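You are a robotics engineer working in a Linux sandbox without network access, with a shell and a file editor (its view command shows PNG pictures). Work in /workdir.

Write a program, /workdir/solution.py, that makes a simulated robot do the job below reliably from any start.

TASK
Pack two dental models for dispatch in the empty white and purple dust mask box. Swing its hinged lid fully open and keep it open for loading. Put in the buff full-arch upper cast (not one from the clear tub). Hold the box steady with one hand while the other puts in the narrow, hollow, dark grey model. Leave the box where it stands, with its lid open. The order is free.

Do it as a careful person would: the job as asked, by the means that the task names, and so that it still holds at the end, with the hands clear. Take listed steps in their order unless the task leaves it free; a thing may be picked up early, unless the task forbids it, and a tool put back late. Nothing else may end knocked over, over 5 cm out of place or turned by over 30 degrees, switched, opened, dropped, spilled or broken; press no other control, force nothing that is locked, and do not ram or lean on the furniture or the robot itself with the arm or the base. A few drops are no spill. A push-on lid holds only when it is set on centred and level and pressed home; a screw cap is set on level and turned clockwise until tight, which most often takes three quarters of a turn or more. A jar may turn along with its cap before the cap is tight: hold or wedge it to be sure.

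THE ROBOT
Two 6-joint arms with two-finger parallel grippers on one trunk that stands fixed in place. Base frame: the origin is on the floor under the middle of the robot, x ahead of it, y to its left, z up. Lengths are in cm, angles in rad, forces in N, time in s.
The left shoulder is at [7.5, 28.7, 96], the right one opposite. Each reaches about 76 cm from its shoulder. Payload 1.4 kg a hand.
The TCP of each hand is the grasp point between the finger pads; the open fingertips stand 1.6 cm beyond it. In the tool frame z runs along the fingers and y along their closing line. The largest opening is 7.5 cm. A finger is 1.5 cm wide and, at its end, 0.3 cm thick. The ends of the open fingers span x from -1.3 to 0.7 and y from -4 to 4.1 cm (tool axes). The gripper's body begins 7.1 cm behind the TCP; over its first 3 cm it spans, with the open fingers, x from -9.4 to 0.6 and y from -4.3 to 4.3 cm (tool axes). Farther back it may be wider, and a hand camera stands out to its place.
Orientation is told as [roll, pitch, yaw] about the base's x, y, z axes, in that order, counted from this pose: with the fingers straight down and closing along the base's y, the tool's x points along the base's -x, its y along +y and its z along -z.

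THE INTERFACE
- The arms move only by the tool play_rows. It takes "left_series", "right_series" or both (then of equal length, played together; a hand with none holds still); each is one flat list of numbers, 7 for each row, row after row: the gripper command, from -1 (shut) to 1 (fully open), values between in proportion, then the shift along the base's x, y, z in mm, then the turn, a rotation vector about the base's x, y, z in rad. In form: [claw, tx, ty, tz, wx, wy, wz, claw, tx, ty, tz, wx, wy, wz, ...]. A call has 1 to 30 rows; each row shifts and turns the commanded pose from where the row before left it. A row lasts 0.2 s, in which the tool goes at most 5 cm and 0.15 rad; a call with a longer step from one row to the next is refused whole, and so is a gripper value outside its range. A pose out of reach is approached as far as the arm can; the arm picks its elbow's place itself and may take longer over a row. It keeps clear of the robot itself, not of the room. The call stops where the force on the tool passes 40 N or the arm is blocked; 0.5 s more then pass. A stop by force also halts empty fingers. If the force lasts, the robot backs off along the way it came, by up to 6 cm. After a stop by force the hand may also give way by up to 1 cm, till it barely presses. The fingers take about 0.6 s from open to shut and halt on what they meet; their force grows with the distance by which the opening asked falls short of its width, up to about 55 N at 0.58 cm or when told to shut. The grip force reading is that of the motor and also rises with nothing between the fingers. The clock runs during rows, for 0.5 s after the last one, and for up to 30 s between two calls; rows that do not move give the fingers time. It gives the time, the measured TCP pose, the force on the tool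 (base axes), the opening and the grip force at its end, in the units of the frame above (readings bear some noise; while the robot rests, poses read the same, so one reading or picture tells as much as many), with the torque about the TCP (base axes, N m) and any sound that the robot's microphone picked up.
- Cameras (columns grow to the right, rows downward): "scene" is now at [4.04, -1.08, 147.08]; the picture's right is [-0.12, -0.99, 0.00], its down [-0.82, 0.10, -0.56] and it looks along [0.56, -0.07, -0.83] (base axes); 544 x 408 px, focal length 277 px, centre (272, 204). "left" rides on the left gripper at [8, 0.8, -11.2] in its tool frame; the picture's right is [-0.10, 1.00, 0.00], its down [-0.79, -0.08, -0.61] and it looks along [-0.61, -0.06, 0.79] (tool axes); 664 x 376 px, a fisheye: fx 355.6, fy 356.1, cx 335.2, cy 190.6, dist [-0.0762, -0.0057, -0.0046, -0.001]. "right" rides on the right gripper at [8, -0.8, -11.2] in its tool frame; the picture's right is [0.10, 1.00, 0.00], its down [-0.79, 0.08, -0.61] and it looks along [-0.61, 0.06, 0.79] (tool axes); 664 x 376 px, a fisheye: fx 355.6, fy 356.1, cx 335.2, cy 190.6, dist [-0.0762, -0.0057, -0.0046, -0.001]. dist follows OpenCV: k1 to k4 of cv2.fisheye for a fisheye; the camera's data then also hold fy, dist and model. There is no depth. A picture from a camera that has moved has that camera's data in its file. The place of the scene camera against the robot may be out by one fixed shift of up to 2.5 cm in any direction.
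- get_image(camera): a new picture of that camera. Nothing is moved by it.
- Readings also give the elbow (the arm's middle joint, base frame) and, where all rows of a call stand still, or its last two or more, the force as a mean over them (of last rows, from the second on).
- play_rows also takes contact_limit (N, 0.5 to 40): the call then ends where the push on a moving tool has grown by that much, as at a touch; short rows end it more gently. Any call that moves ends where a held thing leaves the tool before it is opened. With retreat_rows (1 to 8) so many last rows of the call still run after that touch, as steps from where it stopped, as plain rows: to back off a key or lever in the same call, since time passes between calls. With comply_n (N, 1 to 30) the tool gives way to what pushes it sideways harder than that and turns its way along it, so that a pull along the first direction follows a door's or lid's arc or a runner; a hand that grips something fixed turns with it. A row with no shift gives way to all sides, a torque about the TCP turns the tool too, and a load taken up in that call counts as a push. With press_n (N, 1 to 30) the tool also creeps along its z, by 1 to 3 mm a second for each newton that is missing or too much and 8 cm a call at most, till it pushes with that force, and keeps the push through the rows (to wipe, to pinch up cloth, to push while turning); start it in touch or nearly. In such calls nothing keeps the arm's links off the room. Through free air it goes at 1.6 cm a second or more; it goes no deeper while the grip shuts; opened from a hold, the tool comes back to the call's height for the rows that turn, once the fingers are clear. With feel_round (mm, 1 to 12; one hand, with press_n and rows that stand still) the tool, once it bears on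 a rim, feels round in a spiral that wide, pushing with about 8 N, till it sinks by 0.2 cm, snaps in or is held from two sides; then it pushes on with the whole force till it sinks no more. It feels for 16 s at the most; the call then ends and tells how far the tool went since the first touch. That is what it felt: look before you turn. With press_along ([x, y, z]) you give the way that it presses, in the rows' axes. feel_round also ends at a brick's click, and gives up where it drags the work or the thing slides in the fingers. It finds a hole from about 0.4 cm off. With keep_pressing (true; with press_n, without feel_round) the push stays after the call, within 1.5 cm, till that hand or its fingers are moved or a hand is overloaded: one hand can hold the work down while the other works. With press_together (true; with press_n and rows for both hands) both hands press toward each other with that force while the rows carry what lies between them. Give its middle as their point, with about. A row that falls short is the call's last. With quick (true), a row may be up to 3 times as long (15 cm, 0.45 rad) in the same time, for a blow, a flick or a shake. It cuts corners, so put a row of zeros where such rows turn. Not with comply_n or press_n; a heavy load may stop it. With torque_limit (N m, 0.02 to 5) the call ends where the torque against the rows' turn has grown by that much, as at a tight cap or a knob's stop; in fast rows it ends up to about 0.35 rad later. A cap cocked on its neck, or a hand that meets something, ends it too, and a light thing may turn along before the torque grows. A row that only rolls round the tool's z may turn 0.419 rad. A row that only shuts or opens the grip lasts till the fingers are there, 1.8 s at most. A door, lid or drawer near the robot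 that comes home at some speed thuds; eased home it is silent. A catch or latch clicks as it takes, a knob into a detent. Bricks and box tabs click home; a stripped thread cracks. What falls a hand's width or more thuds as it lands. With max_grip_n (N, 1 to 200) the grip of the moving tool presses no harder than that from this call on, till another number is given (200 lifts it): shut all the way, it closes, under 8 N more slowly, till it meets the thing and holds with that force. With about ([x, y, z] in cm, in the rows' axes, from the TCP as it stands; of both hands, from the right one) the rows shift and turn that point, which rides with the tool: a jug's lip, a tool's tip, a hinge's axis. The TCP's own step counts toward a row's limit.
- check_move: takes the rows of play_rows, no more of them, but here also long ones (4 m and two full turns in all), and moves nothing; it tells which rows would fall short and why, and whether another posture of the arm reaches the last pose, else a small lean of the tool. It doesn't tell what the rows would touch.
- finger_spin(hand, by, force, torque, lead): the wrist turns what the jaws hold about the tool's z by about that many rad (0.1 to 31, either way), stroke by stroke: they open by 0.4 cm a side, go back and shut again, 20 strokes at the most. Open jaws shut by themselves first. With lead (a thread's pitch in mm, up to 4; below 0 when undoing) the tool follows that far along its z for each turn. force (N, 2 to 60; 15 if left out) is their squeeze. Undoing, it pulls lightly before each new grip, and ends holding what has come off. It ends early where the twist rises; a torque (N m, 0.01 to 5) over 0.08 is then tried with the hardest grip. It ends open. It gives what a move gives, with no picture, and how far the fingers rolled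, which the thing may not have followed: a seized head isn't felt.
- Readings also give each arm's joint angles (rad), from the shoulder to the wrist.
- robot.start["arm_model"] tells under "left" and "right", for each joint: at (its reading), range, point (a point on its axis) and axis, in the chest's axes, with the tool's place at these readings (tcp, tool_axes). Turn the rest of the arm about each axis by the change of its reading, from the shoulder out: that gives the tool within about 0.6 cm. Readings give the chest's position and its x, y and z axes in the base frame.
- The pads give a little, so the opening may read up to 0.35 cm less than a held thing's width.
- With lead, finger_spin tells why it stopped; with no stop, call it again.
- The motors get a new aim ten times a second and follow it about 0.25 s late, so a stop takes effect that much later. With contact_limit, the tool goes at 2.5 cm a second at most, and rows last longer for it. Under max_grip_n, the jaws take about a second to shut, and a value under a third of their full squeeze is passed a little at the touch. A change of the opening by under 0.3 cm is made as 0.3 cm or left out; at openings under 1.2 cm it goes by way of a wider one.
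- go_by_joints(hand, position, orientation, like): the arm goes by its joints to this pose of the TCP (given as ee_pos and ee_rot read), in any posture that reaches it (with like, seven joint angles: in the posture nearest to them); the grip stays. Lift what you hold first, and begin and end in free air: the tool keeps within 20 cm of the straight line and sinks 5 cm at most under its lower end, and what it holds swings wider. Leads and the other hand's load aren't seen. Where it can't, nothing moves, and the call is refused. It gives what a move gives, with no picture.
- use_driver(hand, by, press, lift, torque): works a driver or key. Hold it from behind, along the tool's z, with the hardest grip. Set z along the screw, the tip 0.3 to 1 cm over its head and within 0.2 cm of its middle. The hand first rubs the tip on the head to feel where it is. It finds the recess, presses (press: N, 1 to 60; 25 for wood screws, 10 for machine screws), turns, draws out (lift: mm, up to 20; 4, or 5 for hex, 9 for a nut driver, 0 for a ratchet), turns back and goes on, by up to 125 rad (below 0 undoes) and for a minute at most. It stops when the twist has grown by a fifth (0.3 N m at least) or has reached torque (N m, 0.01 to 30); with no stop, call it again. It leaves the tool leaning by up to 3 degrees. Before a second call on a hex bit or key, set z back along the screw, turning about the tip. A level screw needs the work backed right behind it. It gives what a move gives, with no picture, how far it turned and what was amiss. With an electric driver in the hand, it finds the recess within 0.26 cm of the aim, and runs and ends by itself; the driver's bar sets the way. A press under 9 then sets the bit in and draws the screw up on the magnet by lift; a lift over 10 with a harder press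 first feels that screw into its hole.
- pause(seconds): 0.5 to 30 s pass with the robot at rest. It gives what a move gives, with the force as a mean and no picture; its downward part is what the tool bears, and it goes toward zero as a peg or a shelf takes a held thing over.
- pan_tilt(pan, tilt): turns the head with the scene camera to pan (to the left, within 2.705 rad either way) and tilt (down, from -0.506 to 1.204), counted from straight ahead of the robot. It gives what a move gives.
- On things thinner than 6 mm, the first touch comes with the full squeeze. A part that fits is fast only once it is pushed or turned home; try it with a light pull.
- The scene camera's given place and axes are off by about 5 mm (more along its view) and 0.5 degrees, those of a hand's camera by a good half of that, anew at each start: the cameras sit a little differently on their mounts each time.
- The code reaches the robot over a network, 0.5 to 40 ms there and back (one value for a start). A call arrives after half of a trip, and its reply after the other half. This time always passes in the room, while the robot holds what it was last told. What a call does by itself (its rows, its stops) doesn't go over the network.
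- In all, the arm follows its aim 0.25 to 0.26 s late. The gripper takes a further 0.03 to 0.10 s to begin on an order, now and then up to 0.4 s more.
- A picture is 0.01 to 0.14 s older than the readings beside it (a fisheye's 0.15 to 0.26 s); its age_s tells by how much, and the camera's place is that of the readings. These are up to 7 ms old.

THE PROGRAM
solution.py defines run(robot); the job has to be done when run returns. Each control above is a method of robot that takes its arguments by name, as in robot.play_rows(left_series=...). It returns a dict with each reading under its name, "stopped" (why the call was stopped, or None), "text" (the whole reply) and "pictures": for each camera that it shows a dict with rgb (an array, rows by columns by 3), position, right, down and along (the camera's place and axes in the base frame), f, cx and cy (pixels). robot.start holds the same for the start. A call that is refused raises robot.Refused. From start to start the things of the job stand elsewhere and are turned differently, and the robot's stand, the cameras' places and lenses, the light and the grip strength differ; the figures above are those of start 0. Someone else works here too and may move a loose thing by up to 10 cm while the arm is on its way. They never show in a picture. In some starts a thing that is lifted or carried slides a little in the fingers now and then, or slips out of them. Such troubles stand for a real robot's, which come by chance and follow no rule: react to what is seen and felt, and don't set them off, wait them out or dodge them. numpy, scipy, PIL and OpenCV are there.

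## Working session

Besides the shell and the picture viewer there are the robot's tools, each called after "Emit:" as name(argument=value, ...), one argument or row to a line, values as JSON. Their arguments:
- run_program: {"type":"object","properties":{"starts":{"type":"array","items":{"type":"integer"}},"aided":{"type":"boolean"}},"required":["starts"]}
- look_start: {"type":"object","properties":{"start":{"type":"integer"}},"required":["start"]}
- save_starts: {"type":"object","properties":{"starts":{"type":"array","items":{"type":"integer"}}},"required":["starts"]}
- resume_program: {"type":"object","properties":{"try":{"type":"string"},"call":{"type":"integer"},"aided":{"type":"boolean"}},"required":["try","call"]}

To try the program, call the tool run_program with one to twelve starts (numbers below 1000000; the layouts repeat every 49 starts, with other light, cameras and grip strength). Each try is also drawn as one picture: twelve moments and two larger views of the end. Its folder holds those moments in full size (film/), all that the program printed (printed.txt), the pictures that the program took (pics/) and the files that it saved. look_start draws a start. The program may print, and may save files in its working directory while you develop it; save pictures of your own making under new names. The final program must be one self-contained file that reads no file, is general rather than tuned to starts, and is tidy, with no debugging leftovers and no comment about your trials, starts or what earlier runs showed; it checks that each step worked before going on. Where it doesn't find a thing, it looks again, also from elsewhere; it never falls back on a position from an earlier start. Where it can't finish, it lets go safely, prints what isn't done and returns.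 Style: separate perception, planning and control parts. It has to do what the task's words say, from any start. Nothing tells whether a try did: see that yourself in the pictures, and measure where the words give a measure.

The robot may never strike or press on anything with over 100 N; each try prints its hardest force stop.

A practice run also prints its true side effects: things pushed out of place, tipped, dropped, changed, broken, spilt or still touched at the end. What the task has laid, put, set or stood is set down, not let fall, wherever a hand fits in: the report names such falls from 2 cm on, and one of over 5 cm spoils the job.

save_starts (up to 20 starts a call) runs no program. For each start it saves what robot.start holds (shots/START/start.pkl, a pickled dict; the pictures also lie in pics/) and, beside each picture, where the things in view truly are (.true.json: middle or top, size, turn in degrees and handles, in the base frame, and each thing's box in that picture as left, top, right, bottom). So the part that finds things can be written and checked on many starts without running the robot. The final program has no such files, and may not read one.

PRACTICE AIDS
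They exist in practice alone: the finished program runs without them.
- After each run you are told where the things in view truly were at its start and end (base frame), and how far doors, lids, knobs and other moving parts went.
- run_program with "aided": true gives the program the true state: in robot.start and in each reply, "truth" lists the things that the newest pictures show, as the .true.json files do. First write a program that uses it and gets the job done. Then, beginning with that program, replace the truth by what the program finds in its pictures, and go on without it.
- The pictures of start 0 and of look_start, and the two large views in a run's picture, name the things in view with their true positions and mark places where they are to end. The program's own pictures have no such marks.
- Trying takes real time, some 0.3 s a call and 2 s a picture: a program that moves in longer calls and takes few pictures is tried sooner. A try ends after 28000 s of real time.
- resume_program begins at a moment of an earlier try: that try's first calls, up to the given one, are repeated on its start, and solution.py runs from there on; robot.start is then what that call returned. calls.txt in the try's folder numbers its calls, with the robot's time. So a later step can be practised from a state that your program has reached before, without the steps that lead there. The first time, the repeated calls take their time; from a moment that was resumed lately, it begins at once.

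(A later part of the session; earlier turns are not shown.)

```bash
cd /workdir && cat src/c_plan.py
```

```text
# =====================================================================================
# Planning: poses and paths are found by search; a cost of 1 is the edge of what is sound
# =====================================================================================

AXES_LOW, AXES_HIGH = [-0.5, -1.2, -2.0], [1.6, 1.2, 2.0]
PAD_SPOT = np.array([-0.7, 0.0, 0.6])
PINCH_GAP = 2.8

# The top edges of the box: outward normal, distance from the middle, half length.
EDGES = {"front": (np.array([0.0, -1, 0]), HALF_WIDTH, HALF_LENGTH), "hinge": (np.array([0.0, 1, 0]), HALF_WIDTH, HALF_LENGTH),
         "head": (np.array([1.0, 0, 0]), HALF_LENGTH, HALF_WIDTH), "foot": (np.array([-1.0, 0, 0]), HALF_LENGTH, HALF_WIDTH)}

# The long edges of the shut fingers: where each begins at the tip, and its direction.
TIP_CORNERS, _BEHIND = (np.array([(x, sign * thick, z) for x in (low, high) for sign in (-1, 1)])
                        for z, low, high, thick in FINGER[[0, 2]])
FINGER_LINES = unit(_BEHIND - TIP_CORNERS)


def shortfall(value, wanted, least):
    """0 where a value is as wanted, 1 where it is just bearable, and rising steeply beyond."""
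    share = np.maximum((wanted - value) / (wanted - least), 0)
    return np.minimum(share, 1) ** 2 + 12 * np.maximum(share - 1, 0)


def angle_between(a, b):
    return np.arccos(np.clip((unit(a) * unit(b)).sum(-1), -1, 1))


def shifted(pose, step):
    return pose[0] + step, pose[1]


def stacked(poses):
    return np.concatenate([pose[0] for pose in poses]), np.concatenate([pose[1] for pose in poses])


def first(pose):
    return pose[0][0], pose[1][0]


def repeated(pose, count=1):
    return np.broadcast_to(pose[0], (count, 3)), np.broadcast_to(pose[1], (count, 3, 3))


@dataclass(frozen=True)
class Move:
    """A pose at which the fingers do their work, and the straight way out from it."""
    pose: tuple
    out: np.ndarray

    def at(self, step):
        return shifted(self.pose, step * self.out)

    def on(self, frame):
        """The same move seen from outside the frame that it is given in."""
        return Move(compose(frame, self.pose), frame[1] @ self.out)


class Search:
    """Differential evolution. The trial maps rows of parameters to their costs and what they stand for."""

    def __init__(self, trial, low, high, rng, size=64, seeds=()):
        self.trial, self.low, self.high, self.rng = trial, np.array(low, float), np.array(high, float), rng
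        rows = np.vstack([rng.uniform(low, high, (6 * size, len(low))), *seeds])
        costs = np.concatenate([trial(part)[0] for part in np.array_split(rows, 6)])
        best = np.argsort(costs)[:size]
        self.rows, self.costs = rows[best], costs[best]

    @property
    def cost(self):
        return float(self.costs.min())

    def advance(self, rounds, enough=0.0):
        rng, size = self.rng, len(self.rows)
        for _ in range(rounds):
            if self.cost < enough:
                break
            leaders = self.rows[np.argsort(self.costs)[rng.integers(0, size // 6, size)]]
            one, two = self.rows[rng.integers(0, size, (2, size))]
            rows = self.rows + rng.uniform(0.3, 0.9, (size, 1)) * (leaders - self.rows + one - two)
            rows = np.where(rng.random(rows.shape) < rng.uniform(0.5, 1.0, (size, 1)), rows, self.rows)
            rows = (self.rows + np.clip(2 * rows - self.rows, 2 * self.low - self.rows, 2 * self.high - self.rows)) / 2
            costs = self.trial(rows)[0]
            better = costs < self.costs
            self.rows[better], self.costs[better] = rows[better], costs[better]
        return self

    def result(self):
        return self.trial(self.rows[[np.argmin(self.costs)]])[1](self.cost)


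def best_of(searches, rounds):
    """Run the searches side by side, drop the worse half again and again, and give the winner's result."""
    while True:
        searches = sorted((search.advance(rounds) for search in searches), key=lambda search: search.cost)
        if len(searches) == 1:
            return searches[0].result()
        searches = searches[:len(searches) // 2]


@dataclass(frozen=True)
class Room:
    """What the planner knows: the box, each arm's joint biases, loose things, other clutter and resting arms."""
    box: Box
    biases: dict
    things: dict
    clutter: Field = None
    arms: dict = None

    def without(self, shape):
        return replace(self, things={other: pose for other, pose in self.things.items() if other is not shape})

    def axes(self, side, target, angles):
        """Tool axes for lean, sway and roll as seen from the shoulder toward a target."""
        away = target - SHOULDER[side]
        return tool_axes(np.arctan2(away[..., 1], away[..., 0]), *angles.T)

    def holding(self, side, hold):
        """The room once an arm has taken up a hold of the box, if there is one."""
        if hold is None:
            return self
        return replace(self, arms={**self.arms, side: (posture(side, hold.move.on(self.box.pose).pose), hold.gap)})

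    def reach(self, side, pose):
        """The joint angles for poses, and what their nearness to the arm's limits costs."""
        joints, spare = joints_for(side, pose)
        read = joints - self.biases[side]
        room = np.minimum(read - JOINT_LOW, JOINT_HIGH - read).min(-1)
        return joints, shortfall(spare, 1.5, 0.25) + shortfall(room, 0.2, 0.05)

    def distances(self, locate, lid):
        """The distances of points to each obstacle; locate gives their coordinates in any frame."""
        point = locate((np.zeros(3), np.eye(3)))
        found = {"bench": point[2] - BENCH_Z, "walls": walls_distance(*locate(self.box.pose)),
                 "trunk": np.maximum.reduce([point[0] - TRUNK_FRONT, np.abs(point[1]) - TRUNK_HALF_WIDTH, point[2] - TRUNK_TOP]),
                 "lid": lid_distance(*locate(compose(self.box.pose, lid_pose(lid))))}
        if self.clutter:
            found["clutter"] = self.clutter(*point)
        found.update((shape, shape.field(*locate(pose))) for shape, pose in self.things.items())
        return found

    def gaps(self, pose, cloud, lid=None):
        """The gaps between the balls of a cloud, at many poses, and each obstacle."""
        found = self.distances(lambda frame: coordinates(compose(inverse(frame), pose), cloud.centres),
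                               self.box.lid if lid is None else lid)
        return {name: distance - cloud.radii for name, distance in found.items()}

    def arm_gap(self, side, joints, gap, lid=None):
        """The least gap from the forearm to the room, and from the arm to the other arm, less its margin."""
        balls = arm_balls(arm_chain(side, joints)[1])
        found = self.distances(lambda frame: np.moveaxis(carried(inverse(frame), balls), -1, 0),
                               self.box.lid if lid is None else lid)
        least = np.min([(distance - ARM_RADII).min(1) for name, distance in found.items() if name != "trunk"], 0)
        if self.arms:
            other = arm_bulk(OTHER[side], *self.arms[OTHER[side]])
            least = np.minimum(least, apart(arm_bulk(side, joints, gap), other) - 1.0)
        return least

    def cost(self, side, pose, gap, wanted=1.0, least=0.4, cloud=None, lid=None, touch=None):
        """What poses cost for reach and closeness. touch maps an obstacle to the tool z beyond which it may be met."""
        cloud = cloud or hand_cloud(gap)
        joints, cost = self.reach(side, pose)
        gaps = self.gaps(pose, cloud, lid)
        for name, z in (touch or {}).items():
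            gaps[name] = gaps[name] + 9 * (cloud.centres[:, 2] > z)
        gaps["bench"] += np.where(cloud.centres[:, 2] > 0, 0.4, 0).astype(np.float32)
        return cost + crowding(gaps, wanted, least) + shortfall(self.arm_gap(side, joints, gap, lid), wanted + 0.7, least)


def crowding(gaps, wanted, least):
    near = np.minimum.reduce(list(gaps.values()))
    return shortfall(near.min(1), wanted, least) + 0.2 * np.maximum(least - near, 0).sum(1)


def apart(one, other):
    """The least gap between two sets of balls."""
    a, b = np.float32(one[0]), np.float32(other[0])
    squares = (a * a).sum(-1)[..., :, None] + (b * b).sum(-1)[..., None, :] - 2 * a @ transposed(b)
    return (np.sqrt(np.maximum(squares, 0)) - np.float32(one[1][:, None] + other[1])).min((-1, -2))


def over_poses(costs, count):
    """Join the costs of several poses of each of count candidates."""
    costs = costs.reshape(-1, count)
    return costs.max(0) + 0.3 * costs.mean(0)


# ---------------------------------------------------------------- free motion

def plan_path(room, side, start, goal, gap, rng, load=None):
    """Joint angles along a clear way between two postures, and its cost."""
    cloud = hand_cloud(gap, 1.5)
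    cloud = cloud if load is None else cloud.joined(load)

    def clearance(joints):
        pose = pose_at(side, joints)
        near = np.minimum.reduce(list(room.gaps(pose, cloud).values()))
        return np.minimum(near.min(1), room.arm_gap(side, joints, gap)), pose[0]

    end_gaps, ends = clearance(np.array([start, goal]))

    def judge(joints):
        gaps, places = clearance(joints.reshape(-1, 6))
        wanted = (end_gaps - 0.15 + 0.35 * np.linalg.norm(places[:, None] - ends, axis=-1)).min(1).clip(None, 2.5)
        cost = shortfall(gaps - wanted, 0, -0.15 - 0.4 * np.maximum(wanted, 0)) + shortfall(places[:, 0], 17, 12)
        cost += shortfall(joints.reshape(-1, 6)[:, 2], 0.41, 0.36)
        travel = np.linalg.norm(np.diff(places.reshape(joints.shape[:2] + (3,)), axis=1), axis=-1)
        return over_poses(cost.reshape(len(joints), -1).T, len(joints)), travel.sum(1)

    def through(knots, count):
        shares = ((np.arange(count) + 1) / count)[:, None]
        legs = knots[:, :-1, None] + shares * np.diff(knots, axis=1)[:, :, None]
        return legs.reshape(len(knots), -1, 6)

    def trial(rows, count):
        vias = np.clip(np.array([start, goal]) + rows.reshape(-1, 2, 6),
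                       JOINT_LOW + room.biases[side] + 0.04, JOINT_HIGH + room.biases[side] - 0.04)
        knots = np.concatenate([np.broadcast_to(start, (len(rows), 1, 6)), vias, np.broadcast_to(goal, (len(rows), 1, 6))], 1)
        cost, travel = judge(through(knots, count))
        return cost + 0.004 * travel + 0.1 * np.abs(np.diff(knots, axis=1)).sum((1, 2)), lambda _: knots[0]

    best = judge(through(np.array([[start, goal]]), 60))[0][0], np.array([start, goal])
    for count, scale in ((8, 0.25), (14, 0.5), (20, 0.9)):
        if best[0] < 0.3:
            break
        search = Search(lambda rows: trial(rows, count), [-scale] * 12, [scale] * 12, rng, 36,
                        [rng.normal(size=(40, 12)) * scale / 4])
        knots = search.advance(40).result()
        best = min(best, (judge(through(knots[None], 40))[0][0], knots), key=lambda pair: pair[0])
    return best[1], best[0]


def plan_look(room, side, target, distance, gap, rng, toward=None, load=None):
    """A pose from which the hand's camera sees a target just above the fingers, and its cost."""
    cloud = hand_cloud(gap, 1.5)
    cloud = cloud if load is None else cloud.joined(load)

    def trial(rows):
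        raised, aside, farther = rows[:, 3:].T
        axes = room.axes(side, target, rows[:, :3])
        sight = unit(np.stack([np.sin(raised - LENS_TILT), aside, np.cos(raised - LENS_TILT)], 1))
        pose = target - turned(axes, LENS + sight * distance * farther[:, None]), axes
        cost = room.cost(side, pose, gap, 3.5, 1.5, cloud) + shortfall(-turned(axes, sight)[:, 2], 0.75, 0.3)
        cost += 2 * (farther - 1) ** 2 + 8 * (raised - 0.22) ** 2 + aside ** 2
        cost += 0.05 * (rows[:, 1:3] ** 2).sum(1) if toward is None else 0.3 * ((axes - toward) ** 2).sum((1, 2))
        return cost, lambda total: (first(pose), total)

    return Search(trial, AXES_LOW + [0.1, -0.3, 0.9], AXES_HIGH + [0.3, 0.3, 1.7], rng, 40).advance(30).result()


# ---------------------------------------------------------------- the lid

def edge_point(name, along):
    """Points on a top edge of the box; along runs with the box's x or y."""
    normal, distance, _ = EDGES[name]
    return normal * distance + np.abs(normal[[1, 0, 2]]) * along[:, None] + UP * (RIM + CARD)


def lean_on_edge(point, normal, axes, depth):
    """Lay the shut fingers across a level edge with their tip some depth below it, on the normal's side.

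    Gives the pose, how far the touching face leans from upright over the edge, and the cost of a poor overlap.
    """
    corners, lines = TIP_CORNERS @ transposed(axes), FINGER_LINES @ transposed(axes)
    below = (depth + turned(axes, TIP)[:, 2])[:, None] - corners[..., 2]
    runs = below / np.maximum(lines[..., 2], 0.1)
    crossings = corners + runs[..., None] * lines
    pick = np.arange(len(axes)), np.argmin(crossings @ normal, 1)
    slope = np.arctan2(-lines[pick] @ normal, lines[pick][:, 2])
    cost = shortfall(below[pick], 1.2, 0.6) + shortfall(runs[pick], 1.6, 0.9) + shortfall(runs[pick], 2.8, 4.0)
    return (point - crossings[pick], axes), slope, cost


@dataclass(frozen=True)
class Contact:
    """Shut fingers on an edge of the box (box frame): their pose, the place they touch, and how they press and let go."""
    pose: tuple
    point: np.ndarray
    press: np.ndarray
    away: np.ndarray

    def following(self, angle):
        """The pose that keeps the touched place of the lid once the lid has opened by an angle."""
        on_lid = self.point - lid_pose(0.0)[0]
        return shifted(self.pose, turned(lid_pose(angle)[1], on_lid) - on_lid)


@dataclass(frozen=True)
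class Crack:
    contacts: dict
    angle: float
    cost: float


def plan_crack(room, rng):
    """Both hands squeeze the top of the shut box between them and lift the lid by friction."""
    room = replace(room, arms=None)
    to_box = inverse(room.box.pose)

    def trial(rows, edges):
        angle = rows[:, 0]
        own = dict(zip(SIDES, (rows[:, 1:7], rows[:, 7:])))
        points = {side: edge_point(edges[side], own[side][:, 0] * (EDGES[edges[side]][2] - 0.7)) for side in SIDES}
        cost, contacts, bulks = shortfall(angle, 0.7, 0.3) * 0.5, {}, []
        for side in SIDES:
            _, depth, down = own[side][:, :3].T
            normal, point = EDGES[edges[side]][0], points[side]
            axes = to_box[1] @ room.axes(side, carried(room.box.pose, point), own[side][:, 3:])
            pose, slope, overlap = lean_on_edge(point, normal, axes, depth)
            away = normal * np.cos(slope)[:, None] + UP * np.sin(slope)[:, None]
            press = unit(points[OTHER[side]] - point)
            cost = cost + overlap + shortfall((EDGES[edges[side]][2] - 0.7) * (1 - np.abs(own[side][:, 0])), 1.0, 0.1)
            if edges[side] == "hinge":
                press = unit(press - UP * down[:, None])
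                cost += shortfall(slope, 0.2, 0.0) + shortfall(angle_between(press, -away), 0.3, 0.65) + 0.3 * down ** 2
            else:
                cost += shortfall(slope, 0.27, 0.1) + shortfall(angle_between(press + 0.1 * UP, -away), 0.42, 0.75)
                cost += shortfall(HALF_WIDTH - point[:, 1], 6.5, 3.0)
            contacts[side] = Contact(pose, point, press, away)
            lids = np.concatenate([0 * angle, angle / 2, angle])
            poses = compose(room.box.pose, stacked([shifted(contacts[side].following(share * angle), press * 0.2)
                                                    for share in (0, 0.5, 1)]))
            cost += over_poses(room.cost(side, poses, 0.0, 0.9, 0.3, hand_cloud(0.0, 1.3), lids,
                                         {"walls": -3.5, "lid": -3.5}), len(rows))
            entry = shifted(pose, 1.2 * away - 1.4 * press)
            cost += 0.5 * room.reach(side, compose(room.box.pose, entry))[1]
            bulks.append(arm_bulk(side, posture(side, poses), 0.0))
        cost += over_poses(shortfall(apart(*bulks), 3.5, 1.5), len(rows))
        return cost, lambda total: Crack({side: Contact(first(c.pose), c.point[0], c.press[0], c.away[0])
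                                          for side, c in contacts.items()}, float(angle[0]), total)

    pairs = [("front", "hinge"), ("head", "foot"), ("head", "hinge"), ("foot", "hinge")]
    low, high = [0.35] + 2 * ([-1, 0.6, 0] + AXES_LOW), [0.8] + 2 * ([1, 3, 1.6] + AXES_HIGH)
    return best_of([Search(lambda rows, edges=dict(zip(SIDES, pair[::order])): trial(rows, edges), low, high, rng)
                    for pair in pairs for order in (1, -1)], 45)


@dataclass(frozen=True)
class Stroke:
    """A fingertip's way under the lid (box frame), with the poses at which it comes in and leaves."""
    side: str
    entry: tuple
    poses: list
    leave: tuple
    angle: float
    cost: float


def under_lid(axes, spot, angle):
    """Shut fingers whose tip lies over a spot of the lid and that just touch its underside.

    Gives the pose in the box's frame, and how far the fingers would wedge against the lid's edges.
    """
    lid = lid_pose(angle)
    axes = transposed(lid[1]) @ axes
    place = np.pad(spot, ((0, 0), (0, 1))) - turned(axes, TIP)
    fingers = hand_cloud(0.0, 0.5)
    x, y, z = coordinates((place, axes), fingers.centres[fingers.centres[:, 2] > -3.6])
    beyond = np.maximum(np.maximum(np.abs(x) - HALF_LENGTH, -y - LID_DEPTH), 0)
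    top = (z - 2.5 * beyond).max(1)
    wedge = (z - 0.6 * beyond).max(1) - top
    return compose(lid, (place - UP * top[:, None], axes)), wedge


def plan_stroke(room, rng):
    """One fingertip swings the lid as far toward its stop as it can."""
    room = replace(room, arms=None)
    begin, full = room.box.lid, LID_STOP + 0.12

    def way(rows, side, count):
        shares = np.linspace(0, 1, count)[:, None]
        angles = begin + shares * (rows[:, 0] - begin)
        values = (rows[:, 1:6] + shares[..., None] * (rows[:, 6:11] - rows[:, 1:6])).reshape(-1, 5)
        axes = about(2, -room.box.yaw) @ room.axes(side, room.box.middle, values[:, 2:])
        return *under_lid(axes, values[:, :2], angles.ravel()), angles.ravel(), values[:, :2]

    def trial(rows, side):
        count = len(rows)
        poses, wedge, angles, spots = way(rows, side, 5)
        inset = np.minimum(HALF_LENGTH - np.abs(spots[:, 0]), spots[:, 1] + LID_DEPTH)
        cost = shortfall(wedge, 0.05, 1.2) + shortfall(inset, 1.9, 0.9) + shortfall(-spots[:, 1], 6.5, 3.5)
        cost += 0.002 * spots[:, 0] ** 2
        cost += room.cost(side, compose(room.box.pose, poses), 0.0, 1.0, 0.4, hand_cloud(0.0, 1.3), angles, {"lid": -3.6})
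        ends = np.r_[:count, 4 * count:5 * count]
        clear = poses[0][ends] - 1.2 * lid_pose(angles[ends])[1][..., 2], poses[1][ends]
        cost = over_poses(cost, count) + 1.5 * (full - rows[:, 0]) + 0.3 * (rows[:, 0] < full - 0.08)
        cost += over_poses(room.cost(side, compose(room.box.pose, clear), 0.0, 0.7, 0.3, hand_cloud(0.0, 1.3), angles[ends]), count)
        cost += 0.1 * ((rows[:, 6:11] - rows[:, 1:6]) ** 2 * [0.3, 0.3, 1, 1, 1]).sum(1)

        def result(total):
            steps = way(rows, side, 3 + int((rows[0, 0] - begin) / 0.07))[0]
            return Stroke(side, (clear[0][0], clear[1][0]), list(zip(*steps)), (clear[0][1], clear[1][1]), rows[0, 0], total)

        return cost, result

    low = [min(begin + 0.35, full - 0.01)] + 2 * ([-8.5, -8.5] + AXES_LOW)
    high = [full] + 2 * ([8.5, -3.5] + AXES_HIGH)
    steady = rng.uniform(low, high, (400, 11))
    steady[:, 6:] = steady[:, 1:6]
    return best_of([Search(lambda rows, side=side: trial(rows, side), low, high, rng, seeds=[half])
                    for side in SIDES for half in (steady[:200], steady[200:])], 40)


# ---------------------------------------------------------------- the models

@dataclass(frozen=True)
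class Transfer:
    """A pick in the thing's frame, the thing's pose in the tool's frame, and a place in the box's frame."""
    pick: Move
    held: tuple
    width: float
    place: Move
    fall: float
    cost: float
    row: np.ndarray


def way_out(axes, upright):
    """A direction between straight back and straight up that runs along the pads."""
    direction = UP * upright[:, None] - axes[..., 2] * (1 - upright[:, None])
    return unit(direction - axes[..., 1] * (direction * axes[..., 1]).sum(-1, keepdims=True))


PICK_LOW, PICK_HIGH = AXES_LOW + [-1.0, -1.0, 0, 0], AXES_HIGH + [1.0, 0.8, 1, 1]
PLACE_LOW, PLACE_HIGH = AXES_LOW + [-7.5, -3.0, 0.1, 0], AXES_HIGH + [7.5, 3.0, 4.5, 1]


def picking(room, side, shape, rows):
    """Grasps of a thing: their cost, the move, the thing's pose in the hand once gripped, and its width there."""
    thing = room.things[shape]
    axes = room.axes(side, thing[0], rows[:, :3])
    ends = carried(thing, shape.grips)
    spans = ends[:, 1] - ends[:, 0]
    alike = axes[..., 1] @ unit(spans).T
    index = np.minimum(rows[:, 6] * len(spans), len(spans) - 1).astype(int)
    span = spans[index] * np.sign(alike[np.arange(len(rows)), index])[:, None]
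    middle = ends[index].mean(1)
    spot = PAD_SPOT + np.stack([rows[:, 3], 0 * rows[:, 3], rows[:, 4]], 1)
    pose = middle - turned(axes, spot), axes
    x, _, z = np.moveaxis(carried(inverse(pose), ends[index]), -1, 0)
    low, high, _ = finger_section(z)
    cost = shortfall(np.min([FINGER[0, 0] - z, x - low, high - x], axis=(0, 2)), 0.8, 0.1)
    swing = np.cross(unit(span), axes[..., 1])
    cost += shortfall(angle_between(span, axes[..., 1]), 0.03, 0.45) + 0.08 * np.linalg.norm(middle - thing[0], axis=1)
    turn = rotation(swing)
    held = compose(inverse(pose), (middle + turned(turn, thing[0] - middle), turn @ thing[1]))
    out = way_out(axes, rows[:, 5])
    poses = stacked([shifted(pose, out * step) for step in (0, 2.0, 4.5)])
    cost += over_poses(room.cost(side, poses, shape.gap, 0.85, 0.4, hand_cloud(shape.gap, 1.2)), len(rows))
    return cost + shortfall(out[:, 2], 0.8, 0.4), Move(pose, out), held, np.linalg.norm(span, axis=1)


def placing(room, side, shape, held, gap, rows):
    """Ways to set a held thing down in the box: their cost, the move, and how far the thing then settles."""
    room = room.without(shape)
    centre = carried(room.box.pose, np.pad(rows[:, 3:5], ((0, 0), (0, 1))))
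    axes = room.axes(side, centre, rows[:, :3])
    turn = axes @ held[1]
    centre[:, 2] += CARD + rows[:, 5] - (turn[:, 2] @ shape.skin.T).min(1)
    pose = centre - turned(axes, held[0]), axes
    out = way_out(axes, rows[:, 6])
    steps = (0, 2.0, 4.5, 8.0)
    cost = over_poses(room.cost(side, stacked([shifted(pose, out * step) for step in steps]), gap, 1.0, 0.4,
                                hand_cloud(gap, 1.1)), len(rows))
    skin = stacked([(centre + out * step, turn) for step in steps])
    gaps = room.gaps(skin, Cloud(shape.skin, np.zeros(1, np.float32)))
    gaps.pop("bench")
    x, y, z = coordinates(compose(inverse(room.box.pose), skin), shape.skin)
    gaps["walls"] = corner_distance(np.minimum(HALF_LENGTH - np.abs(x), HALF_WIDTH - np.abs(y)) - CARD, z - RIM)
    cost += over_poses(crowding(gaps, 1.0, 0.35), len(rows))
    fall = centre[:, 2] - BENCH_Z - CARD - Shape.MIDDLE
    cost += 0.15 * fall + 1.5 * shortfall(fall, 1.2, 3.8) + 0.4 * np.clip(fall - 1.2, 0, 3) + 0.2 * (1 - turn[:, 2, 2])
    return cost + shortfall(out[:, 2], 0.7, 0.4), Move(pose, out), fall


def release_gap(width):
    return min(round(2 * (width + 0.9)) / 2, FULL_GAP)


def in_frame(frame, move):
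    """The first of many moves, seen from a frame."""
    return Move(first(move.pose), move.out[0]).on(inverse(frame))


def plan_transfer(room, side, shape, rng, spot=None, earlier=None):
    """A grasp of a thing together with its place in the box, near a spot along the box where one is wished.

    An earlier plan, if there is one, joins the search.
    """
    gap = release_gap(np.linalg.norm(np.diff(shape.grips[0], axis=0)))

    def trial(rows):
        pick_cost, pick, held, width = picking(room, side, shape, rows[:, :7])
        place_cost, place, fall = placing(room, side, shape, held, gap, rows[:, 7:])
        cost = pick_cost + place_cost + (0 if spot is None else 0.12 * np.abs(rows[:, 10] - spot))
        return cost, lambda total: Transfer(in_frame(room.things[shape], pick), first(held), float(width[0]),
                                            in_frame(room.box.pose, place), float(fall[0]), total, rows[0])

    def search(seeds):
        low, high = PICK_LOW + PLACE_LOW, PICK_HIGH + PLACE_HIGH
        return Search(trial, low, high, rng, 48, [np.clip(seeds, low, high)])

    searches = []
    for low, high in ((-2.0, 0.0), (0.0, 2.0)):
        bounds = (PICK_LOW[:2] + [low] + PICK_LOW[3:], PICK_HIGH[:2] + [high] + PICK_HIGH[3:])
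        grasps = Search(lambda rows: picking(room, side, shape, rows), *bounds, rng).advance(10).rows
        for _ in range(2):
            seeds = np.hstack([grasps.repeat(4, 0), rng.uniform(PLACE_LOW, PLACE_HIGH, (4 * len(grasps), 7))])
            searches.append(search(seeds))
    if earlier:
        scales = np.linspace(0, 0.25, 200)[:, None]
        searches.append(search(earlier.row + scales * rng.normal(size=(200, len(earlier.row)))))
    return best_of(searches, 50)


# ---------------------------------------------------------------- steadying the box

@dataclass(frozen=True)
class Hold:
    """A pinch of a wall, or with no gap a press on its rim (box frame)."""
    move: Move
    gap: float
    cost: float


def plan_holds(room, side, rng, needed):
    """The best pinch and presses on each free wall, best first, keeping out of a needed space (balls)."""

    def judged(name, rows, pose, gap, cost, touch):
        pose = compose(room.box.pose, pose)
        out = way_out(pose[1], rows[:, -1]) if gap else np.broadcast_to(UP, pose[0].shape)
        poses = stacked([shifted(pose, out * step) for step in (0, 2.0, 4.0)])
        cost = cost + over_poses(room.cost(side, poses, gap, 0.9, 0.4, hand_cloud(gap, 1.1), touch=touch), len(rows))
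        cost += shortfall(EDGES[name][2] * (1 - np.abs(rows[:, 0])), 2.0, 0.8)
        intrusion = np.maximum(4 - apart(arm_bulk(side, posture(side, pose), gap), needed), 0)
        return cost + 0.3 * intrusion, lambda _: Hold(in_frame(room.box.pose, Move(pose, out)), gap, float(cost[0]))

    def pinch(name, rows):
        point = edge_point(name, rows[:, 0] * EDGES[name][2]) - UP * rows[:, 1:2] - EDGES[name][0] * CARD / 2
        axes = about(2, -room.box.yaw) @ room.axes(side, carried(room.box.pose, point), rows[:, 2:5])
        askew = np.arccos(np.abs(axes[..., 1] @ EDGES[name][0]).clip(0, 1))
        cost = shortfall(askew, 0.0, 0.13) + shortfall(rows[:, 1], 1.0, 0.3)
        return judged(name, rows, (point - turned(axes, PAD_SPOT), axes), PINCH_GAP, cost, None)

    def press(name, sign, rows):
        point = edge_point(name, rows[:, 0] * EDGES[name][2]) - UP * CARD
        axes = about(2, -room.box.yaw) @ room.axes(side, carried(room.box.pose, point), rows[:, 2:5])
        pose, slope, cost = lean_on_edge(point, sign * EDGES[name][0], axes, rows[:, 1])
        return judged(name, rows, pose, 0.0, cost + shortfall(slope, 1.0, 0.75) + 5, {"walls": -3.5})

    trials = [trial for name in ("front", "head", "foot")
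              for trial in (partial(pinch, name), partial(press, name, 1), partial(press, name, -1))]
    searches = [Search(trial, [-1, 0.3] + AXES_LOW + [0], [1, 2.0] + AXES_HIGH + [1], rng, 40).advance(60) for trial in trials]
    return [search.result() for search in sorted(searches, key=lambda search: search.cost)]


@dataclass(frozen=True)
class Roles:
    """The hand that carries a thing and its plan, and how the other hand steadies the box, if it does."""
    side: str
    transfer: Transfer
    hold: Hold = None

    @property
    def cost(self):
        return self.transfer.cost + (self.hold.cost if self.hold else 0)


def plan_roles(room, shape, rng, steadied, spot=None):
    """Share out the work of putting a thing into the box."""
    best = None
    for side in sorted(SIDES, key=lambda side: np.linalg.norm(room.things[shape][0] - SHOULDER[side])):
        alone = plan_transfer(room, side, shape, rng, spot)
        holds = [None]
        if steadied:
            needed = arm_bulk(side, posture(side, alone.place.on(room.box.pose).pose), shape.gap)
            holds = plan_holds(room, OTHER[side], rng, needed)[:4]
        for hold in holds:
            roles = Roles(side, alone, hold)
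            if best and roles.cost > best.cost - 0.5:
                continue
            if hold:
                roles = Roles(side, plan_transfer(room.holding(OTHER[side], hold), side, shape, rng, spot, alone), hold)
            best = roles if best is None or roles.cost < best.cost else best
        if best.cost < 1.5:
            break
    return best
```

```bash
cd /workdir && cat src/d_control.py src/b_things.py; cat dev/hooks.py
```

```text
# =====================================================================================
# Control: the arms follow ways in joint space, each joint led by its friction
# =====================================================================================

JOINT_FRICTION = np.radians([0.16, 0.0, 0.29, 0.22, 0.26, 0.2])
FRICTION_PER_CM_OF_REACH = np.radians([0.0, 0.0125, 0.0, 0.0, 0.0, 0.0])
ROWS_PER_CALL = 30


class Setback(Exception):
    """A step did not work out."""


class Arm:
    """What one arm was last told, and how its joints trail that. Its joint angles are as the motors read them."""

    def __init__(self, side, joints):
        self.side, self.claw = side, 1.0
        self.restart(joints)

    def restart(self, joints):
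        self.aim, self.heading, self.sag = joints, np.zeros(6), np.zeros(6)

    def lead(self, joints):
        """How far the command must be ahead of the joints for them to get there."""
        reach = np.linalg.norm((pose_at(self.side, joints)[0] - SHOULDER[self.side])[:2])
        return self.sag + (JOINT_FRICTION + FRICTION_PER_CM_OF_REACH * reach) * self.heading

    def rows(self, way):
        """One row for each posture of a way after its first."""
        aims, passed = [self.aim], way[0]
        for before, joints in zip(way, way[1:]):
            moved = np.abs(joints - passed) > 0.002
            self.heading, passed = np.where(moved, np.sign(joints - passed), self.heading), np.where(moved, joints, passed)
            self.sag = self.sag * np.exp(-np.abs(joints - before).max() / 0.6)
            aims.append(joints + self.lead(joints))
        self.aim = aims[-1]
        places, axes = pose_at(self.side, np.array(aims))
        return np.hstack([10 * np.diff(places, axis=0), turn_between(axes[:-1], axes[1:])])

    def learn(self, joints):
        """Take note of where a free motion came to rest."""
        self.sag = np.clip(self.sag + self.aim - joints - self.lead(joints), -0.03, 0.03)


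class Body:
    """The robot's arms, grippers and cameras. Its joints and poses are the true ones, as far as they are known."""

    def __init__(self, robot):
        self.robot, self.reading = robot, robot.start
        self.arms = {side: Arm(side, self.read_joints(side)) for side in SIDES}
        self.biases = {side: Bias(side) for side in SIDES}
        self.mounts = {}

    def read_joints(self, side):
        return np.delete(np.array(self.reading[f"{side}_joint angles"], float), 2)

    def joints(self, side):
        return self.read_joints(side) + self.biases[side].local

    def pose(self, side):
        return pose_at(side, self.joints(side))

    def gap(self, side):
        return float(self.reading[f"{side}_finger_gap"])

    def view(self, camera):
        picture = self.robot.get_image(camera=camera)["pictures"][camera]
        arms = [arm_bulk(side, self.joints(side), round(self.gap(side))) for side in SIDES if side != camera]
        if camera not in SIDES:
            return View(picture, arms)
        tool = (np.array(self.reading[f"{camera}_ee_pos"], float),
                Rotation.from_euler("xyz", self.reading[f"{camera}_ee_rot"]).as_matrix() @ FINGERS_DOWN)
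        hand = tool, self.read_joints(camera), self.gap(camera)
        if camera not in self.mounts:
            self.mounts[camera] = mount_shift(View(picture, arms, *hand))
        return View(picture, arms, *hand, self.mounts[camera])

    def turn_head(self, pan, tilt):
        self.reading = self.robot.pan_tilt(pan=pan, tilt=tilt)

    def _play(self, rows, **options):
        """Play rows of the hands together, splitting any that is too long."""
        longest = np.max([np.maximum(np.linalg.norm(part[:, :3], axis=1) / 48, np.linalg.norm(part[:, 3:], axis=1) / 0.145)
                          for part in rows.values()], 0)
        pieces = np.maximum(np.ceil(longest), 1).astype(int)
        series = {side: np.insert((part / pieces[:, None]).repeat(pieces, 0), 0, self.arms[side].claw, axis=1)
                  for side, part in rows.items()}
        for begin in range(0, pieces.sum(), ROWS_PER_CALL):
            call = {f"{side}_series": part[begin:begin + ROWS_PER_CALL].ravel().tolist() for side, part in series.items()}
            self.reading = self.robot.play_rows(**call, **options)
            if self.reading["stopped"]:
                break
        astray = any(np.abs(self.arms[side].aim - self.read_joints(side)).max() > 0.2 for side in rows)
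        if self.reading["stopped"] or astray:
            for side in rows:
                self.arms[side].restart(self.read_joints(side))
            raise Setback(self.reading["stopped"] or "an arm fell short of its aim")

    def follow(self, ways, pace=3.5, free=True):
        """Move along ways given as equally many postures for each side, at a pace in cm a row, gently at both ends."""
        knots = np.arange(len(next(iter(ways.values()))))
        fine = np.linspace(0, knots[-1], 40 * knots[-1] + 1)

        def postures(side, at):
            return np.stack([np.interp(at, knots, column) for column in np.array(ways[side]).T], 1)

        travel = np.zeros(len(fine) - 1)
        for side in ways:
            place, axes = pose_at(side, postures(side, fine))
            travel = np.max([travel, np.linalg.norm(np.diff(place, axis=0), axis=1),
                             28 * np.linalg.norm(turn_between(axes[:-1], axes[1:]), axis=1)], 0)
        done = np.cumsum(travel)
        effort = np.concatenate([[0], np.cumsum(travel / np.minimum(pace, 0.6 + 0.3 * np.minimum(done, done[-1] - done)) + 1e-9)])
        at = np.interp(np.linspace(0, effort[-1], int(effort[-1]) + 2), effort, fine)
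        self._play({side: self.arms[side].rows(postures(side, np.append(at, at[-1])) - self.biases[side].local) for side in ways})
        for side in ways if free else ():
            self.arms[side].learn(self.read_joints(side))

    def set_gap(self, gaps, force=200, rows=2):
        """Open or shut fingers to these gaps, pressing no harder than force."""
        for side, gap in gaps.items():
            self.arms[side].claw = 2 * gap / FULL_GAP - 1
        self._play({side: np.zeros((rows, 6)) for side in gaps}, max_grip_n=force)


# ---------------------------------------------------------------- the models and the clutter

def ramp(value, low, high):
    return np.clip((value - low) / (high - low), 0, 1)


def disc(radius):
    return cv2.getStructuringElement(cv2.MORPH_ELLIPSE, (2 * int(radius) + 1,) * 2)


@dataclass(frozen=True)
class Find:
    """A thing's pose, how well its outline fits the picture, and how much of it was in sight."""
    pose: tuple
    fit: float
    in_sight: float


def nudged(pose, change):
    """A pose shifted by the first three values of a change, and turned about the vertical by the fourth."""
    return pose[0] + change[:3], about(2, change[3]) @ pose[1]


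def climb(judge, pose, steps, ways=np.eye(3)[:2]):
    """Shift a pose along some ways and turn it, in ever smaller steps, while its score rises."""
    best, changes = judge(pose), block_diag(ways, 0.4)
    for step in steps:
        for change in step * np.vstack([changes, -changes]):
            while (score := judge(nudged(pose, change))) > best:
                best, pose = score, nudged(pose, change)
    return best, pose


class Sheet:
    """A picture redrawn on a plane, with colours against the plain ground: the bench, or the inside of the box."""

    def __init__(self, view, offset, box, plane, low, high, step, inside=False):
        camera = view.camera(offset)
        self.to_plane, self.low, self.step = inverse(plane), np.array(low, float), step
        self.eye = compose(self.to_plane, camera)[0]
        xs, ys = (np.arange(a, b, step) for a, b in zip(low, high))
        self.places = carried(plane, np.stack(np.meshgrid(xs, ys, [0.0]), -1)[:, :, 0])
        colours = view.sample(np.dstack([view.light, view.red, view.blue, ~view.own]), view.pixels(self.places, camera))
        eye, rays = compose(inverse(box.pose), camera)[0], unit(self.places - camera[0]) @ box.pose[1]
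        reach, face, _ = box_surface(eye, rays, box.lid)
        hidden = face > 0
        if inside:
            to_rim = (RIM - eye[2]) / np.minimum(rays[..., 2], -1e-6)
            hidden = (reach < to_rim) | (np.abs(eye + rays * to_rim[..., None])[..., :2] > [HALF_LENGTH, HALF_WIDTH]).any(-1)
        hidden = cv2.dilate(np.uint8(hidden), disc(0.7 / step)) > 0
        self.free = (colours[..., 3] > 0.99) & ~hidden & ((self.places - camera[0]) @ camera[1][:, 2] > 1)
        light, self.red, self.blue = np.moveaxis(colours[..., :3] - self._ground(colours[..., :3]), -1, 0)
        self.shade = -light

    @staticmethod
    def facing(view, offset, box, middle):
        """The sheet through a place that is square to the line of sight."""
        back = unit(view.camera(offset)[0] - middle)
        across = unit(np.cross(back, view.pose[1][:, 1]))
        return Sheet(view, offset, box, (middle, np.stack([across, np.cross(back, across), back], 1)), (-12, -12), (12, 12), 0.1)

    def cells(self, points):
        """Where points show on the plane, as (column, row)."""
        points = carried(self.to_plane, points)
        scale = self.eye[2] / np.maximum(self.eye[2] - points[..., 2:], 0.5)
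        return (self.eye[:2] + (points[..., :2] - self.eye[:2]) * scale - self.low) / self.step

    def _ground(self, colours):
        """The colour that the ground would have at each place with nothing on it."""
        skip = max(1, round(1.0 / self.step))
        coarse, free = colours[::skip, ::skip], self.free[::skip, ::skip]
        bright = ndimage.percentile_filter(np.where(free, coarse[..., 0], -9), 85, 15)
        plain = free & (coarse[..., 0] > bright - 0.35) & (coarse[..., 0] > -0.8) & (coarse[..., 1] - coarse[..., 2] < 0.25)
        for width, slack in ((7, 0.15), (4, 0.07), (3, 0.0)):
            weight = plain[..., None] + 1e-6 * free[..., None] + 1e-12
            bare = (ndimage.gaussian_filter(coarse * weight, (width, width, 0), truncate=8)
                    / ndimage.gaussian_filter(weight, (width, width, 0), truncate=8))
            plain = free & (np.abs(coarse - bare) < [0.25, slack, slack]).all(-1)
        return cv2.resize(np.float32(bare), None, fx=skip, fy=skip)[:len(colours), :colours.shape[1]]

    def likeness(self, shape):
        """How much each place has the colour of a thing, from 0 to 1."""
        red, blue = (cv2.GaussianBlur(channel, (0, 0), 0.1 / self.step) for channel in (self.red, self.blue))
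        if shape is CAST:
            nearby = cv2.dilate(cv2.GaussianBlur(-blue * self.free, (0, 0), 0.4 / self.step), disc(1.0 / self.step))
            return ramp(-blue / np.clip(nearby, 0.3, 0.5), 0.38, 0.55) * ramp(red, -0.06, 0.0) * self.free
        grey = ramp(blue - red, 0.42, 0.3) * ramp(red + blue, 0.55, 0.4) * ramp(blue, -0.2, -0.1)
        return ramp(self.shade, 0.15, 0.3) * ramp(red + blue + 0.09 * self.shade, 0.08, 0.14) * grey * self.free

    def silhouette(self, shape, pose, corner, size):
        rings = np.round((self.cells(carried(pose, shape.corners)) - corner) * 8).astype(np.int32)
        image = np.zeros(size, np.uint8)
        following = np.roll(rings, -1, axis=1)
        for side in np.stack([rings[:-1], following[:-1], following[1:], rings[1:]], 2).reshape(-1, 4, 2):
            cv2.fillConvexPoly(image, side, 1, cv2.LINE_8, 3)
        for ring in rings[[0, -1]]:
            cv2.fillPoly(image, [ring], 1, cv2.LINE_8, 3)
        return image

    def patches(self, shape):
        """For each patch of a thing's colour and size: its middle on the plane, and a function that rates poses by it."""
        likeness = self.likeness(shape)
        solid = cv2.morphologyEx(np.uint8(likeness > 0.5), cv2.MORPH_OPEN, disc(0.35 / self.step))
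        count, labels, stats, middles = cv2.connectedComponentsWithStats(cv2.morphologyEx(solid, cv2.MORPH_CLOSE, disc(0.3 / self.step)))
        return [(self.low + middles[k] * self.step, self._rater(shape, likeness, labels == k, middles[k]))
                for k in range(1, count) if 3 < stats[k, cv2.CC_STAT_AREA] * self.step ** 2 < 120]

    def _rater(self, shape, likeness, patch, middle):
        reach = int(8 / self.step)
        corner = np.maximum(np.round(middle).astype(int) - reach, 0)
        window = np.s_[corner[1]:corner[1] + 2 * reach, corner[0]:corner[0] + 2 * reach]
        free = np.float32(self.free[window])
        seen = np.float32(np.maximum(likeness[window], patch[window] * 0.8) * cv2.dilate(np.uint8(patch[window]), disc(2.0 / self.step)))

        def rate(pose):
            image = self.silhouette(shape, pose, corner, free.shape)
            both, drawn = (seen * image).sum(), (free * image).sum()
            in_sight = drawn / max(image.sum(), 1)
            return Find(pose, float(both / (seen.sum() + drawn - both) - 0.15 * (1 - in_sight)), float(in_sight))

        return rate

    def refind(self, shape, pose):
        """The thing's best pose close to where it is taken to be, or None."""
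        def fitted(rate):
            def judge(trial):
                change = np.append(trial[0] - pose[0], turn_between(pose[1], trial[1])[2])
                return rate(trial).fit - 0.01 * ((change / [0.8, 0.8, 0.3, 0.09]) ** 2).sum()

            return rate(climb(judge, pose, (0.5, 0.3, 0.2, 0.12, 0.08, 0.05), self.to_plane[1] * [[1], [1], [3]])[1])

        return max((fitted(rate) for _, rate in self.patches(shape)), key=lambda find: find.fit, default=None)


class Top(Sheet):
    """The level sheet through the middles of the models."""

    def __init__(self, view, offset, box, low, high, step, inside=False):
        super().__init__(view, offset, box, (UP * (BENCH_Z + Shape.MIDDLE), np.eye(3)), low, high, step, inside)

    def finds(self, shape, upset=False):
        """The thing's best pose in each patch, best first. Unless it may be upset, it most likely stands as usual."""
        found = []
        for middle, rate in self.patches(shape):
            def judge(pose):
                return rate(pose).fit - (0.03 if upset else 0.15) * (pose[1][2, 2] < 0.99)

            usual, *others = ([compose((np.array([*middle, BENCH_Z]), about(2, yaw)), rest)
                               for yaw in np.arange(0, 2 * np.pi, np.pi / 8)] for rest in shape.rests)
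            guesses = sorted(usual, key=judge)[-4:] + sorted(sum(others, []), key=judge)[-6:]
            rough = sorted((climb(judge, pose, (0.5, 0.25)) for pose in guesses), key=lambda result: result[0])
            fine = (climb(judge, pose, (0.15, 0.08, 0.05)) for _, pose in rough[-3:])
            found.append(rate(max(fine, key=lambda result: result[0])[1]))
        return sorted(found, key=lambda find: -find.fit)

    @cached_property
    def strewn(self):
        """The patches, numbered, where something other than the bare bench shows beyond its front edge."""
        detail = np.abs(self.shade - cv2.GaussianBlur(self.shade, (0, 0), 0.6 / self.step)) > 0.05
        busy = cv2.GaussianBlur(np.float32(detail & self.free), (0, 0), 1.0 / self.step) > 0.5
        odd = self.free & ((np.hypot(self.red, self.blue) > 0.13) | (self.shade > 0.6) | busy)
        lines = np.flatnonzero(((detail | odd)[:, self.places[0, :, 0] < 45]).mean(0) > 0.55)
        odd[:, :lines.max(initial=0) + int(1.5 / self.step)] = False
        odd = cv2.morphologyEx(np.uint8(odd), cv2.MORPH_OPEN, disc(0.6 / self.step))
        return ndimage.label(ndimage.binary_fill_holes(cv2.morphologyEx(odd, cv2.MORPH_CLOSE, disc(1.2 / self.step))))[0]

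    def alone(self, shape, find):
        """How much of the patch that a find lies in is the thing itself: little for a part of a jar or a heap."""
        image = self.silhouette(shape, find.pose, 0, self.free.shape)
        patch = np.isin(self.strewn, np.setdiff1d(self.strewn[image > 0], [0])) | (image > 0)
        return float((patch & (cv2.dilate(image, disc(1.2 / self.step)) > 0)).sum() / max(patch.sum(), 1))

    def best_find(self, shape, box, upset):
        """The likeliest find in a picture of the whole bench: one that fits, stands alone and is near the box."""
        def merit(find):
            remote = max(np.linalg.norm(find.pose[0] - box.middle) - 35, 0)
            return find.fit + 0.6 * self.alone(shape, find) - 0.025 * remote

        find = max(self.finds(shape, upset), key=merit, default=None)
        return find if find and merit(find) > 1.15 else None

    def clutter(self, box, things):
        """A distance field of all else on the bench, each taken to stand as tall as its outline allows."""
        tall = self.strewn > 0
        for number in range(1, self.strewn.max() + 1):
            patch = self.strewn == number
            is_cloth = patch.sum() * self.step ** 2 > 90 and np.percentile(self.blue[patch], 40) > 0.2
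            tall &= ~(patch & is_cloth)
        corner = np.array([*self.low - 4, BENCH_Z - 4.5])
        spots = corner + np.moveaxis(np.indices((*np.ceil(np.array(tall.shape[::-1]) * self.step + 8).astype(int), 22)), 0, -1)
        rows_columns = np.moveaxis(self.cells(spots[:, :, 5:14])[..., ::-1], -1, 0)
        shows, hidden = (ndimage.map_coordinates(np.uint8(mask), rows_columns, order=0) > 0 for mask in (tall, ~self.free))
        standing = np.logical_and.accumulate(shows | hidden, axis=2)
        solid = np.zeros(spots.shape[:3], bool)
        solid[:, :, 5:14] = np.logical_or.accumulate((standing & shows)[..., ::-1], axis=2)[..., ::-1]
        x, y, _ = np.moveaxis(carried(inverse(box.pose), spots[:, :, 0]), -1, 0)
        solid[corner_distance(np.abs(x) - HALF_LENGTH, np.abs(y) - HALF_WIDTH) < 3.0] = False
        for position, _ in things.values():
            solid[np.linalg.norm(spots[:, :, 0, :2] - position[:2], axis=-1) < 6.5] = False
        return Field(solid, corner, 1.0) if solid.any() else None

# ---- dev hooks
import pickle,time,traceback
np.set_printoptions(precision=2,suppress=True,linewidth=200)
LOG=open('log.txt','w');G={'n':0,'truth':{},'calls':0,'job':None}
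def log(*a):
    _print(f"[{G['calls']}]",*a,file=LOG);LOG.flush()
def _truth(o):
    for t in o.get('truth') or []: G['truth'][t['name']]=t
class _Robot:
    def __init__(s,r): s.r=r;s.start=r.start;s.Refused=r.Refused;_truth(r.start)
    def __getattr__(s,n):
        def f(**k):
            o=getattr(s.r,n)(**k);G['calls']+=1;_truth(o)
            ex=[l for l in o.get('text','').split('\n') if l and not l.startswith(('time','left','right','chest','head','truth'))]
            ex+=[l for l in o.get('text','').split('\n') if 'short' in l and l not in ex]
            if n=='play_rows' and (ex or o['stopped']): log('  NOTE',str(ex)[:300],o['stopped'])
            if G.get('watch') and n=='play_rows': log('   lift',tb(),G['truth']['dust mask box']['centre'][2],o['left_ee_pos'],o['right_ee_pos'])
            if n=='get_image':
                G['n']+=1;c=k['camera'];j=G['job']
                pickle.dump(dict(cam=o['pictures'][c],name=c,read={k:v for k,v in j.body.reading.items() if k not in('pictures','truth')},truth=dict(G['truth']),
                  box=None if j.box is None else (j.box.x,j.box.y,j.box.yaw,j.box.lid),head=(j.head_offset.shift,j.head_offset.turn),bias={h:(b.overall,b.local,b.covariance) for h,b in j.body.biases.items()},mounts=j.body.mounts,things={k.name:v for k,v in j.things.items()}),open(f"snap{G['n']:02d}_{c}.pkl",'wb'))
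            return o
        return f
def tb():
    b=G['truth'].get('dust mask box');l=G['truth'].get('dust mask box lid')
    return f"TRUE {b['centre'][:2]} {b['yaw']} t{b['tilt']} lid {l['now']}" if b and l else ''
def fb(b): return f"box {b.x:.1f} {b.y:.1f} {np.degrees(b.yaw):.0f} lid {np.degrees(b.lid):.0f}"
def fo(j,h): return f"{np.degrees(j.body.biases[h].local).round(1)}"
def wrap(owner,name,after):
    old=getattr(owner,name) if owner else globals()[name]
    def new(*a,**k):
        t=time.time();r=old(*a,**k);m=after(r,*a,**k)
        if m: log(name,m,f'({time.time()-t:.0f}s)')
        return r
    setattr(owner,name,new) if owner else globals().__setitem__(name,new)
_fit=BoxFitter.fit
def fit(s,*a,**k):
    r=_fit(s,*a,**k);G.setdefault('fits',[]).append(r);return r
BoxFitter.fit=fit
def lastfits():
    F=G.pop('fits',[]);F=sorted(F,key=lambda s:-s.support*s.share)[:2];return ' '.join(f'<{f.support:.0f} {f.share:.2f} l{np.degrees(f.box.lid):.0f}>' for f in F)
def tt(shape):
    t=G['truth'].get({CAST:'buff upper cast',MODEL:'hollow printed model'}[shape]);return f"TRUE {t['centre']} {t['yaw']} t{t['tilt']}" if t else ''
def fp(p): return f"{p[0].round(1)} {np.degrees(np.arctan2(p[1][1,0],p[1][0,0])):.0f} up{p[1][2,2]:.1f}"
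def fth(j): return ' '.join(k.name[0]+fp(p) for k,p in j.things.items())
wrap(Worker,'calibrate',lambda r,j:f"{fb(j.box)} {tb()} L{fo(j,'left')} R{fo(j,'right')} H{j.head_offset.shift} {lastfits()} "+fth(j))
wrap(Worker,'survey',lambda r,j:f"#{G['n']} {fb(j.box)} {tb()} {lastfits()} {fth(j)} | {tt(CAST)} {tt(MODEL)}")
wrap(Worker,'sight_box',lambda r,j,side,*a,**k:f"#{G['n']} {side[0]} {fb(j.box)} {tb()} {fo(j,side)} d{pose_at(side,j.body.joints(side))[0]-pose_at(side,j.body.read_joints(side)+G.get('pb',{}).get(side,0))[0]} {lastfits()}")
wrap(Worker,'sight_thing',lambda r,j,side,shape,*a:f"#{G['n']} {side[0]} {r} {fp(j.things[shape]) if r else ''} {tt(shape)}")
wrap(Worker,'sight_closely',lambda r,j,side,shape,*a:f"#{G['n']} {side[0]} {r} {fp(j.things[shape]) if r else ''} {tt(shape)}")
wrap(Worker,'sight_in_box',lambda r,j,side,shape,*a:f"#{G['n']} {side[0]} {r} {fp(j.things[shape]) if r else ''} {tt(shape)} {tb()} {lastfits()}")
wrap(None,'plan_roles',lambda r,room,shape,*a:f"{shape.name} {r.side[0]} {r.cost:.1f} "+(f"{'pinch' if r.hold.gap else 'press'} {r.hold.cost:.1f}" if r.hold else ''))
wrap(Job,'steady',lambda r,j,*a:tb())
_print=print
def print(*a): log('PRINT',*a,lastfits(),tb());_print(*a)
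JL=[]
_pl=Body._play
def pl(s,rows,**k):
    q0={h:s.read_joints(h) for h in rows}
    try: _pl(s,rows,**k)
    finally:
        for h in rows: JL.append((G['calls'],h,q0[h],s.arms[h].aim.copy(),s.read_joints(h),s.arms[h].heading.copy(),s.arms[h].sag.copy(),len(rows[h])))
Body._play=pl
_cr=Job.crack_lid
def cr(s):
    G['crack']=True
    try: _cr(s)
    finally: G['crack']=False
Job.crack_lid=cr
_fo=Body.follow
def fol(s,ways,pace=3.5,free=True):
    global ROWS_PER_CALL
    G['watch']=G.get('crack') and pace in(.5,.7)
    if G['watch'] and SPLIT: ROWS_PER_CALL=3
    try: _fo(s,ways,pace,free)
    finally: ROWS_PER_CALL=30;G['watch']=False
Body.follow=fol
SPLIT=False
wrap(None,'plan_path',lambda r,room,side,*a:r[1]>1 and f"{side[0]} cost {r[1]:.1f}")
wrap(None,'plan_look',lambda r,room,side,*a:r[1]>3 and f"{side[0]} cost {r[1]:.1f}")
wrap(None,'plan_crack',lambda c,*a:f"{c.cost:.2f} ang {np.degrees(c.angle):.0f} "+' '.join(f"{k.point[:2].round(1)} b{np.degrees(np.arcsin(k.away[2])):.0f}" for k in c.contacts.values()))
wrap(None,'plan_stroke',lambda c,*a:f"{c.side[0]} {c.cost:.2f} ->{np.degrees(c.angle):.0f}")
for n in('plan_transfer',): wrap(None,n,lambda c,room,side,shape,*a,**k:f"{side[0]} {shape.name} {c.cost:.2f} fall {c.fall:.1f} at {fp(compose(c.place.pose,c.held))}")
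wrap(None,'plan_holds',lambda H,*a:' '.join(f"{'pinch' if h.gap else 'press'} {h.cost:.1f} {h.move.pose[0][:2].round()}" for h in H[:3]))
wrap(Body,'set_gap',lambda r,b,gaps,force=200,*a:force<100 and ' '.join(f"{h[0]} gap {b.gap(h)} F {b.reading[h+'_grasp_force']}" for h in gaps))
def _ferr(r,b,ways,pace=0,free=True):
    E={h:tip_of(b.pose(h))-tip_of(pose_at(h,w[-1])) for h,w in ways.items()}
    if VERBOSE or (not free and G.get('crack')) or max(np.linalg.norm(e) for e in E.values())>1.0: return ' '.join(f"{h[0]} {e}" for h,e in E.items())
wrap(Body,'follow',_ferr)
VERBOSE=False
_de=Worker.descend
def de(s,side,move,*steps):
    E=[];g=Worker.glide
    def gl(j,goals,*a,**k): g(j,goals,*a,**k);E.append(tip_of(j.body.pose(side))-tip_of(goals[side]))
    Worker.glide=gl
    try: _de(s,side,move,*steps)
    finally: Worker.glide=g;log('descend',side[0],' '.join(str(e.round(1)) for e in E))
Worker.descend=de
wrap(Worker,'bear_on',lambda r,j,m,f:f"{r:.1f} "+' '.join(f"{h[0]} {tip_of(j.body.pose(h))-tip_of(v.at(r))}" for h,v in m.items()))
_ti=Bias.take_in
def ti(s,*a): G.setdefault('pb',{})[s.side]=s.local;_ti(s,*a)
Bias.take_in=ti
_sg=Body.set_gap
def sg(s,gaps,force=200,rows=2):
    shot=force<100 and SHOTS
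    if shot: s.view(*gaps)
    _sg(s,gaps,force,rows)
    if shot: s.view(*gaps);log('  shots',G['n']-1,G['n'],tt(CAST),tt(MODEL))
Body.set_gap=sg
SHOTS=True
_init=Job.__init__
def init(s,r): _init(s,r);G['job']=s
Job.__init__=init
_run=run
def run(robot):
    try: _run(_Robot(robot))
    except Exception:
        log(traceback.format_exc());print(traceback.format_exc()[-600:])
    pickle.dump(JL,open('joints.pkl','wb'))
    log('END',G['job'].body.reading['time'])
```

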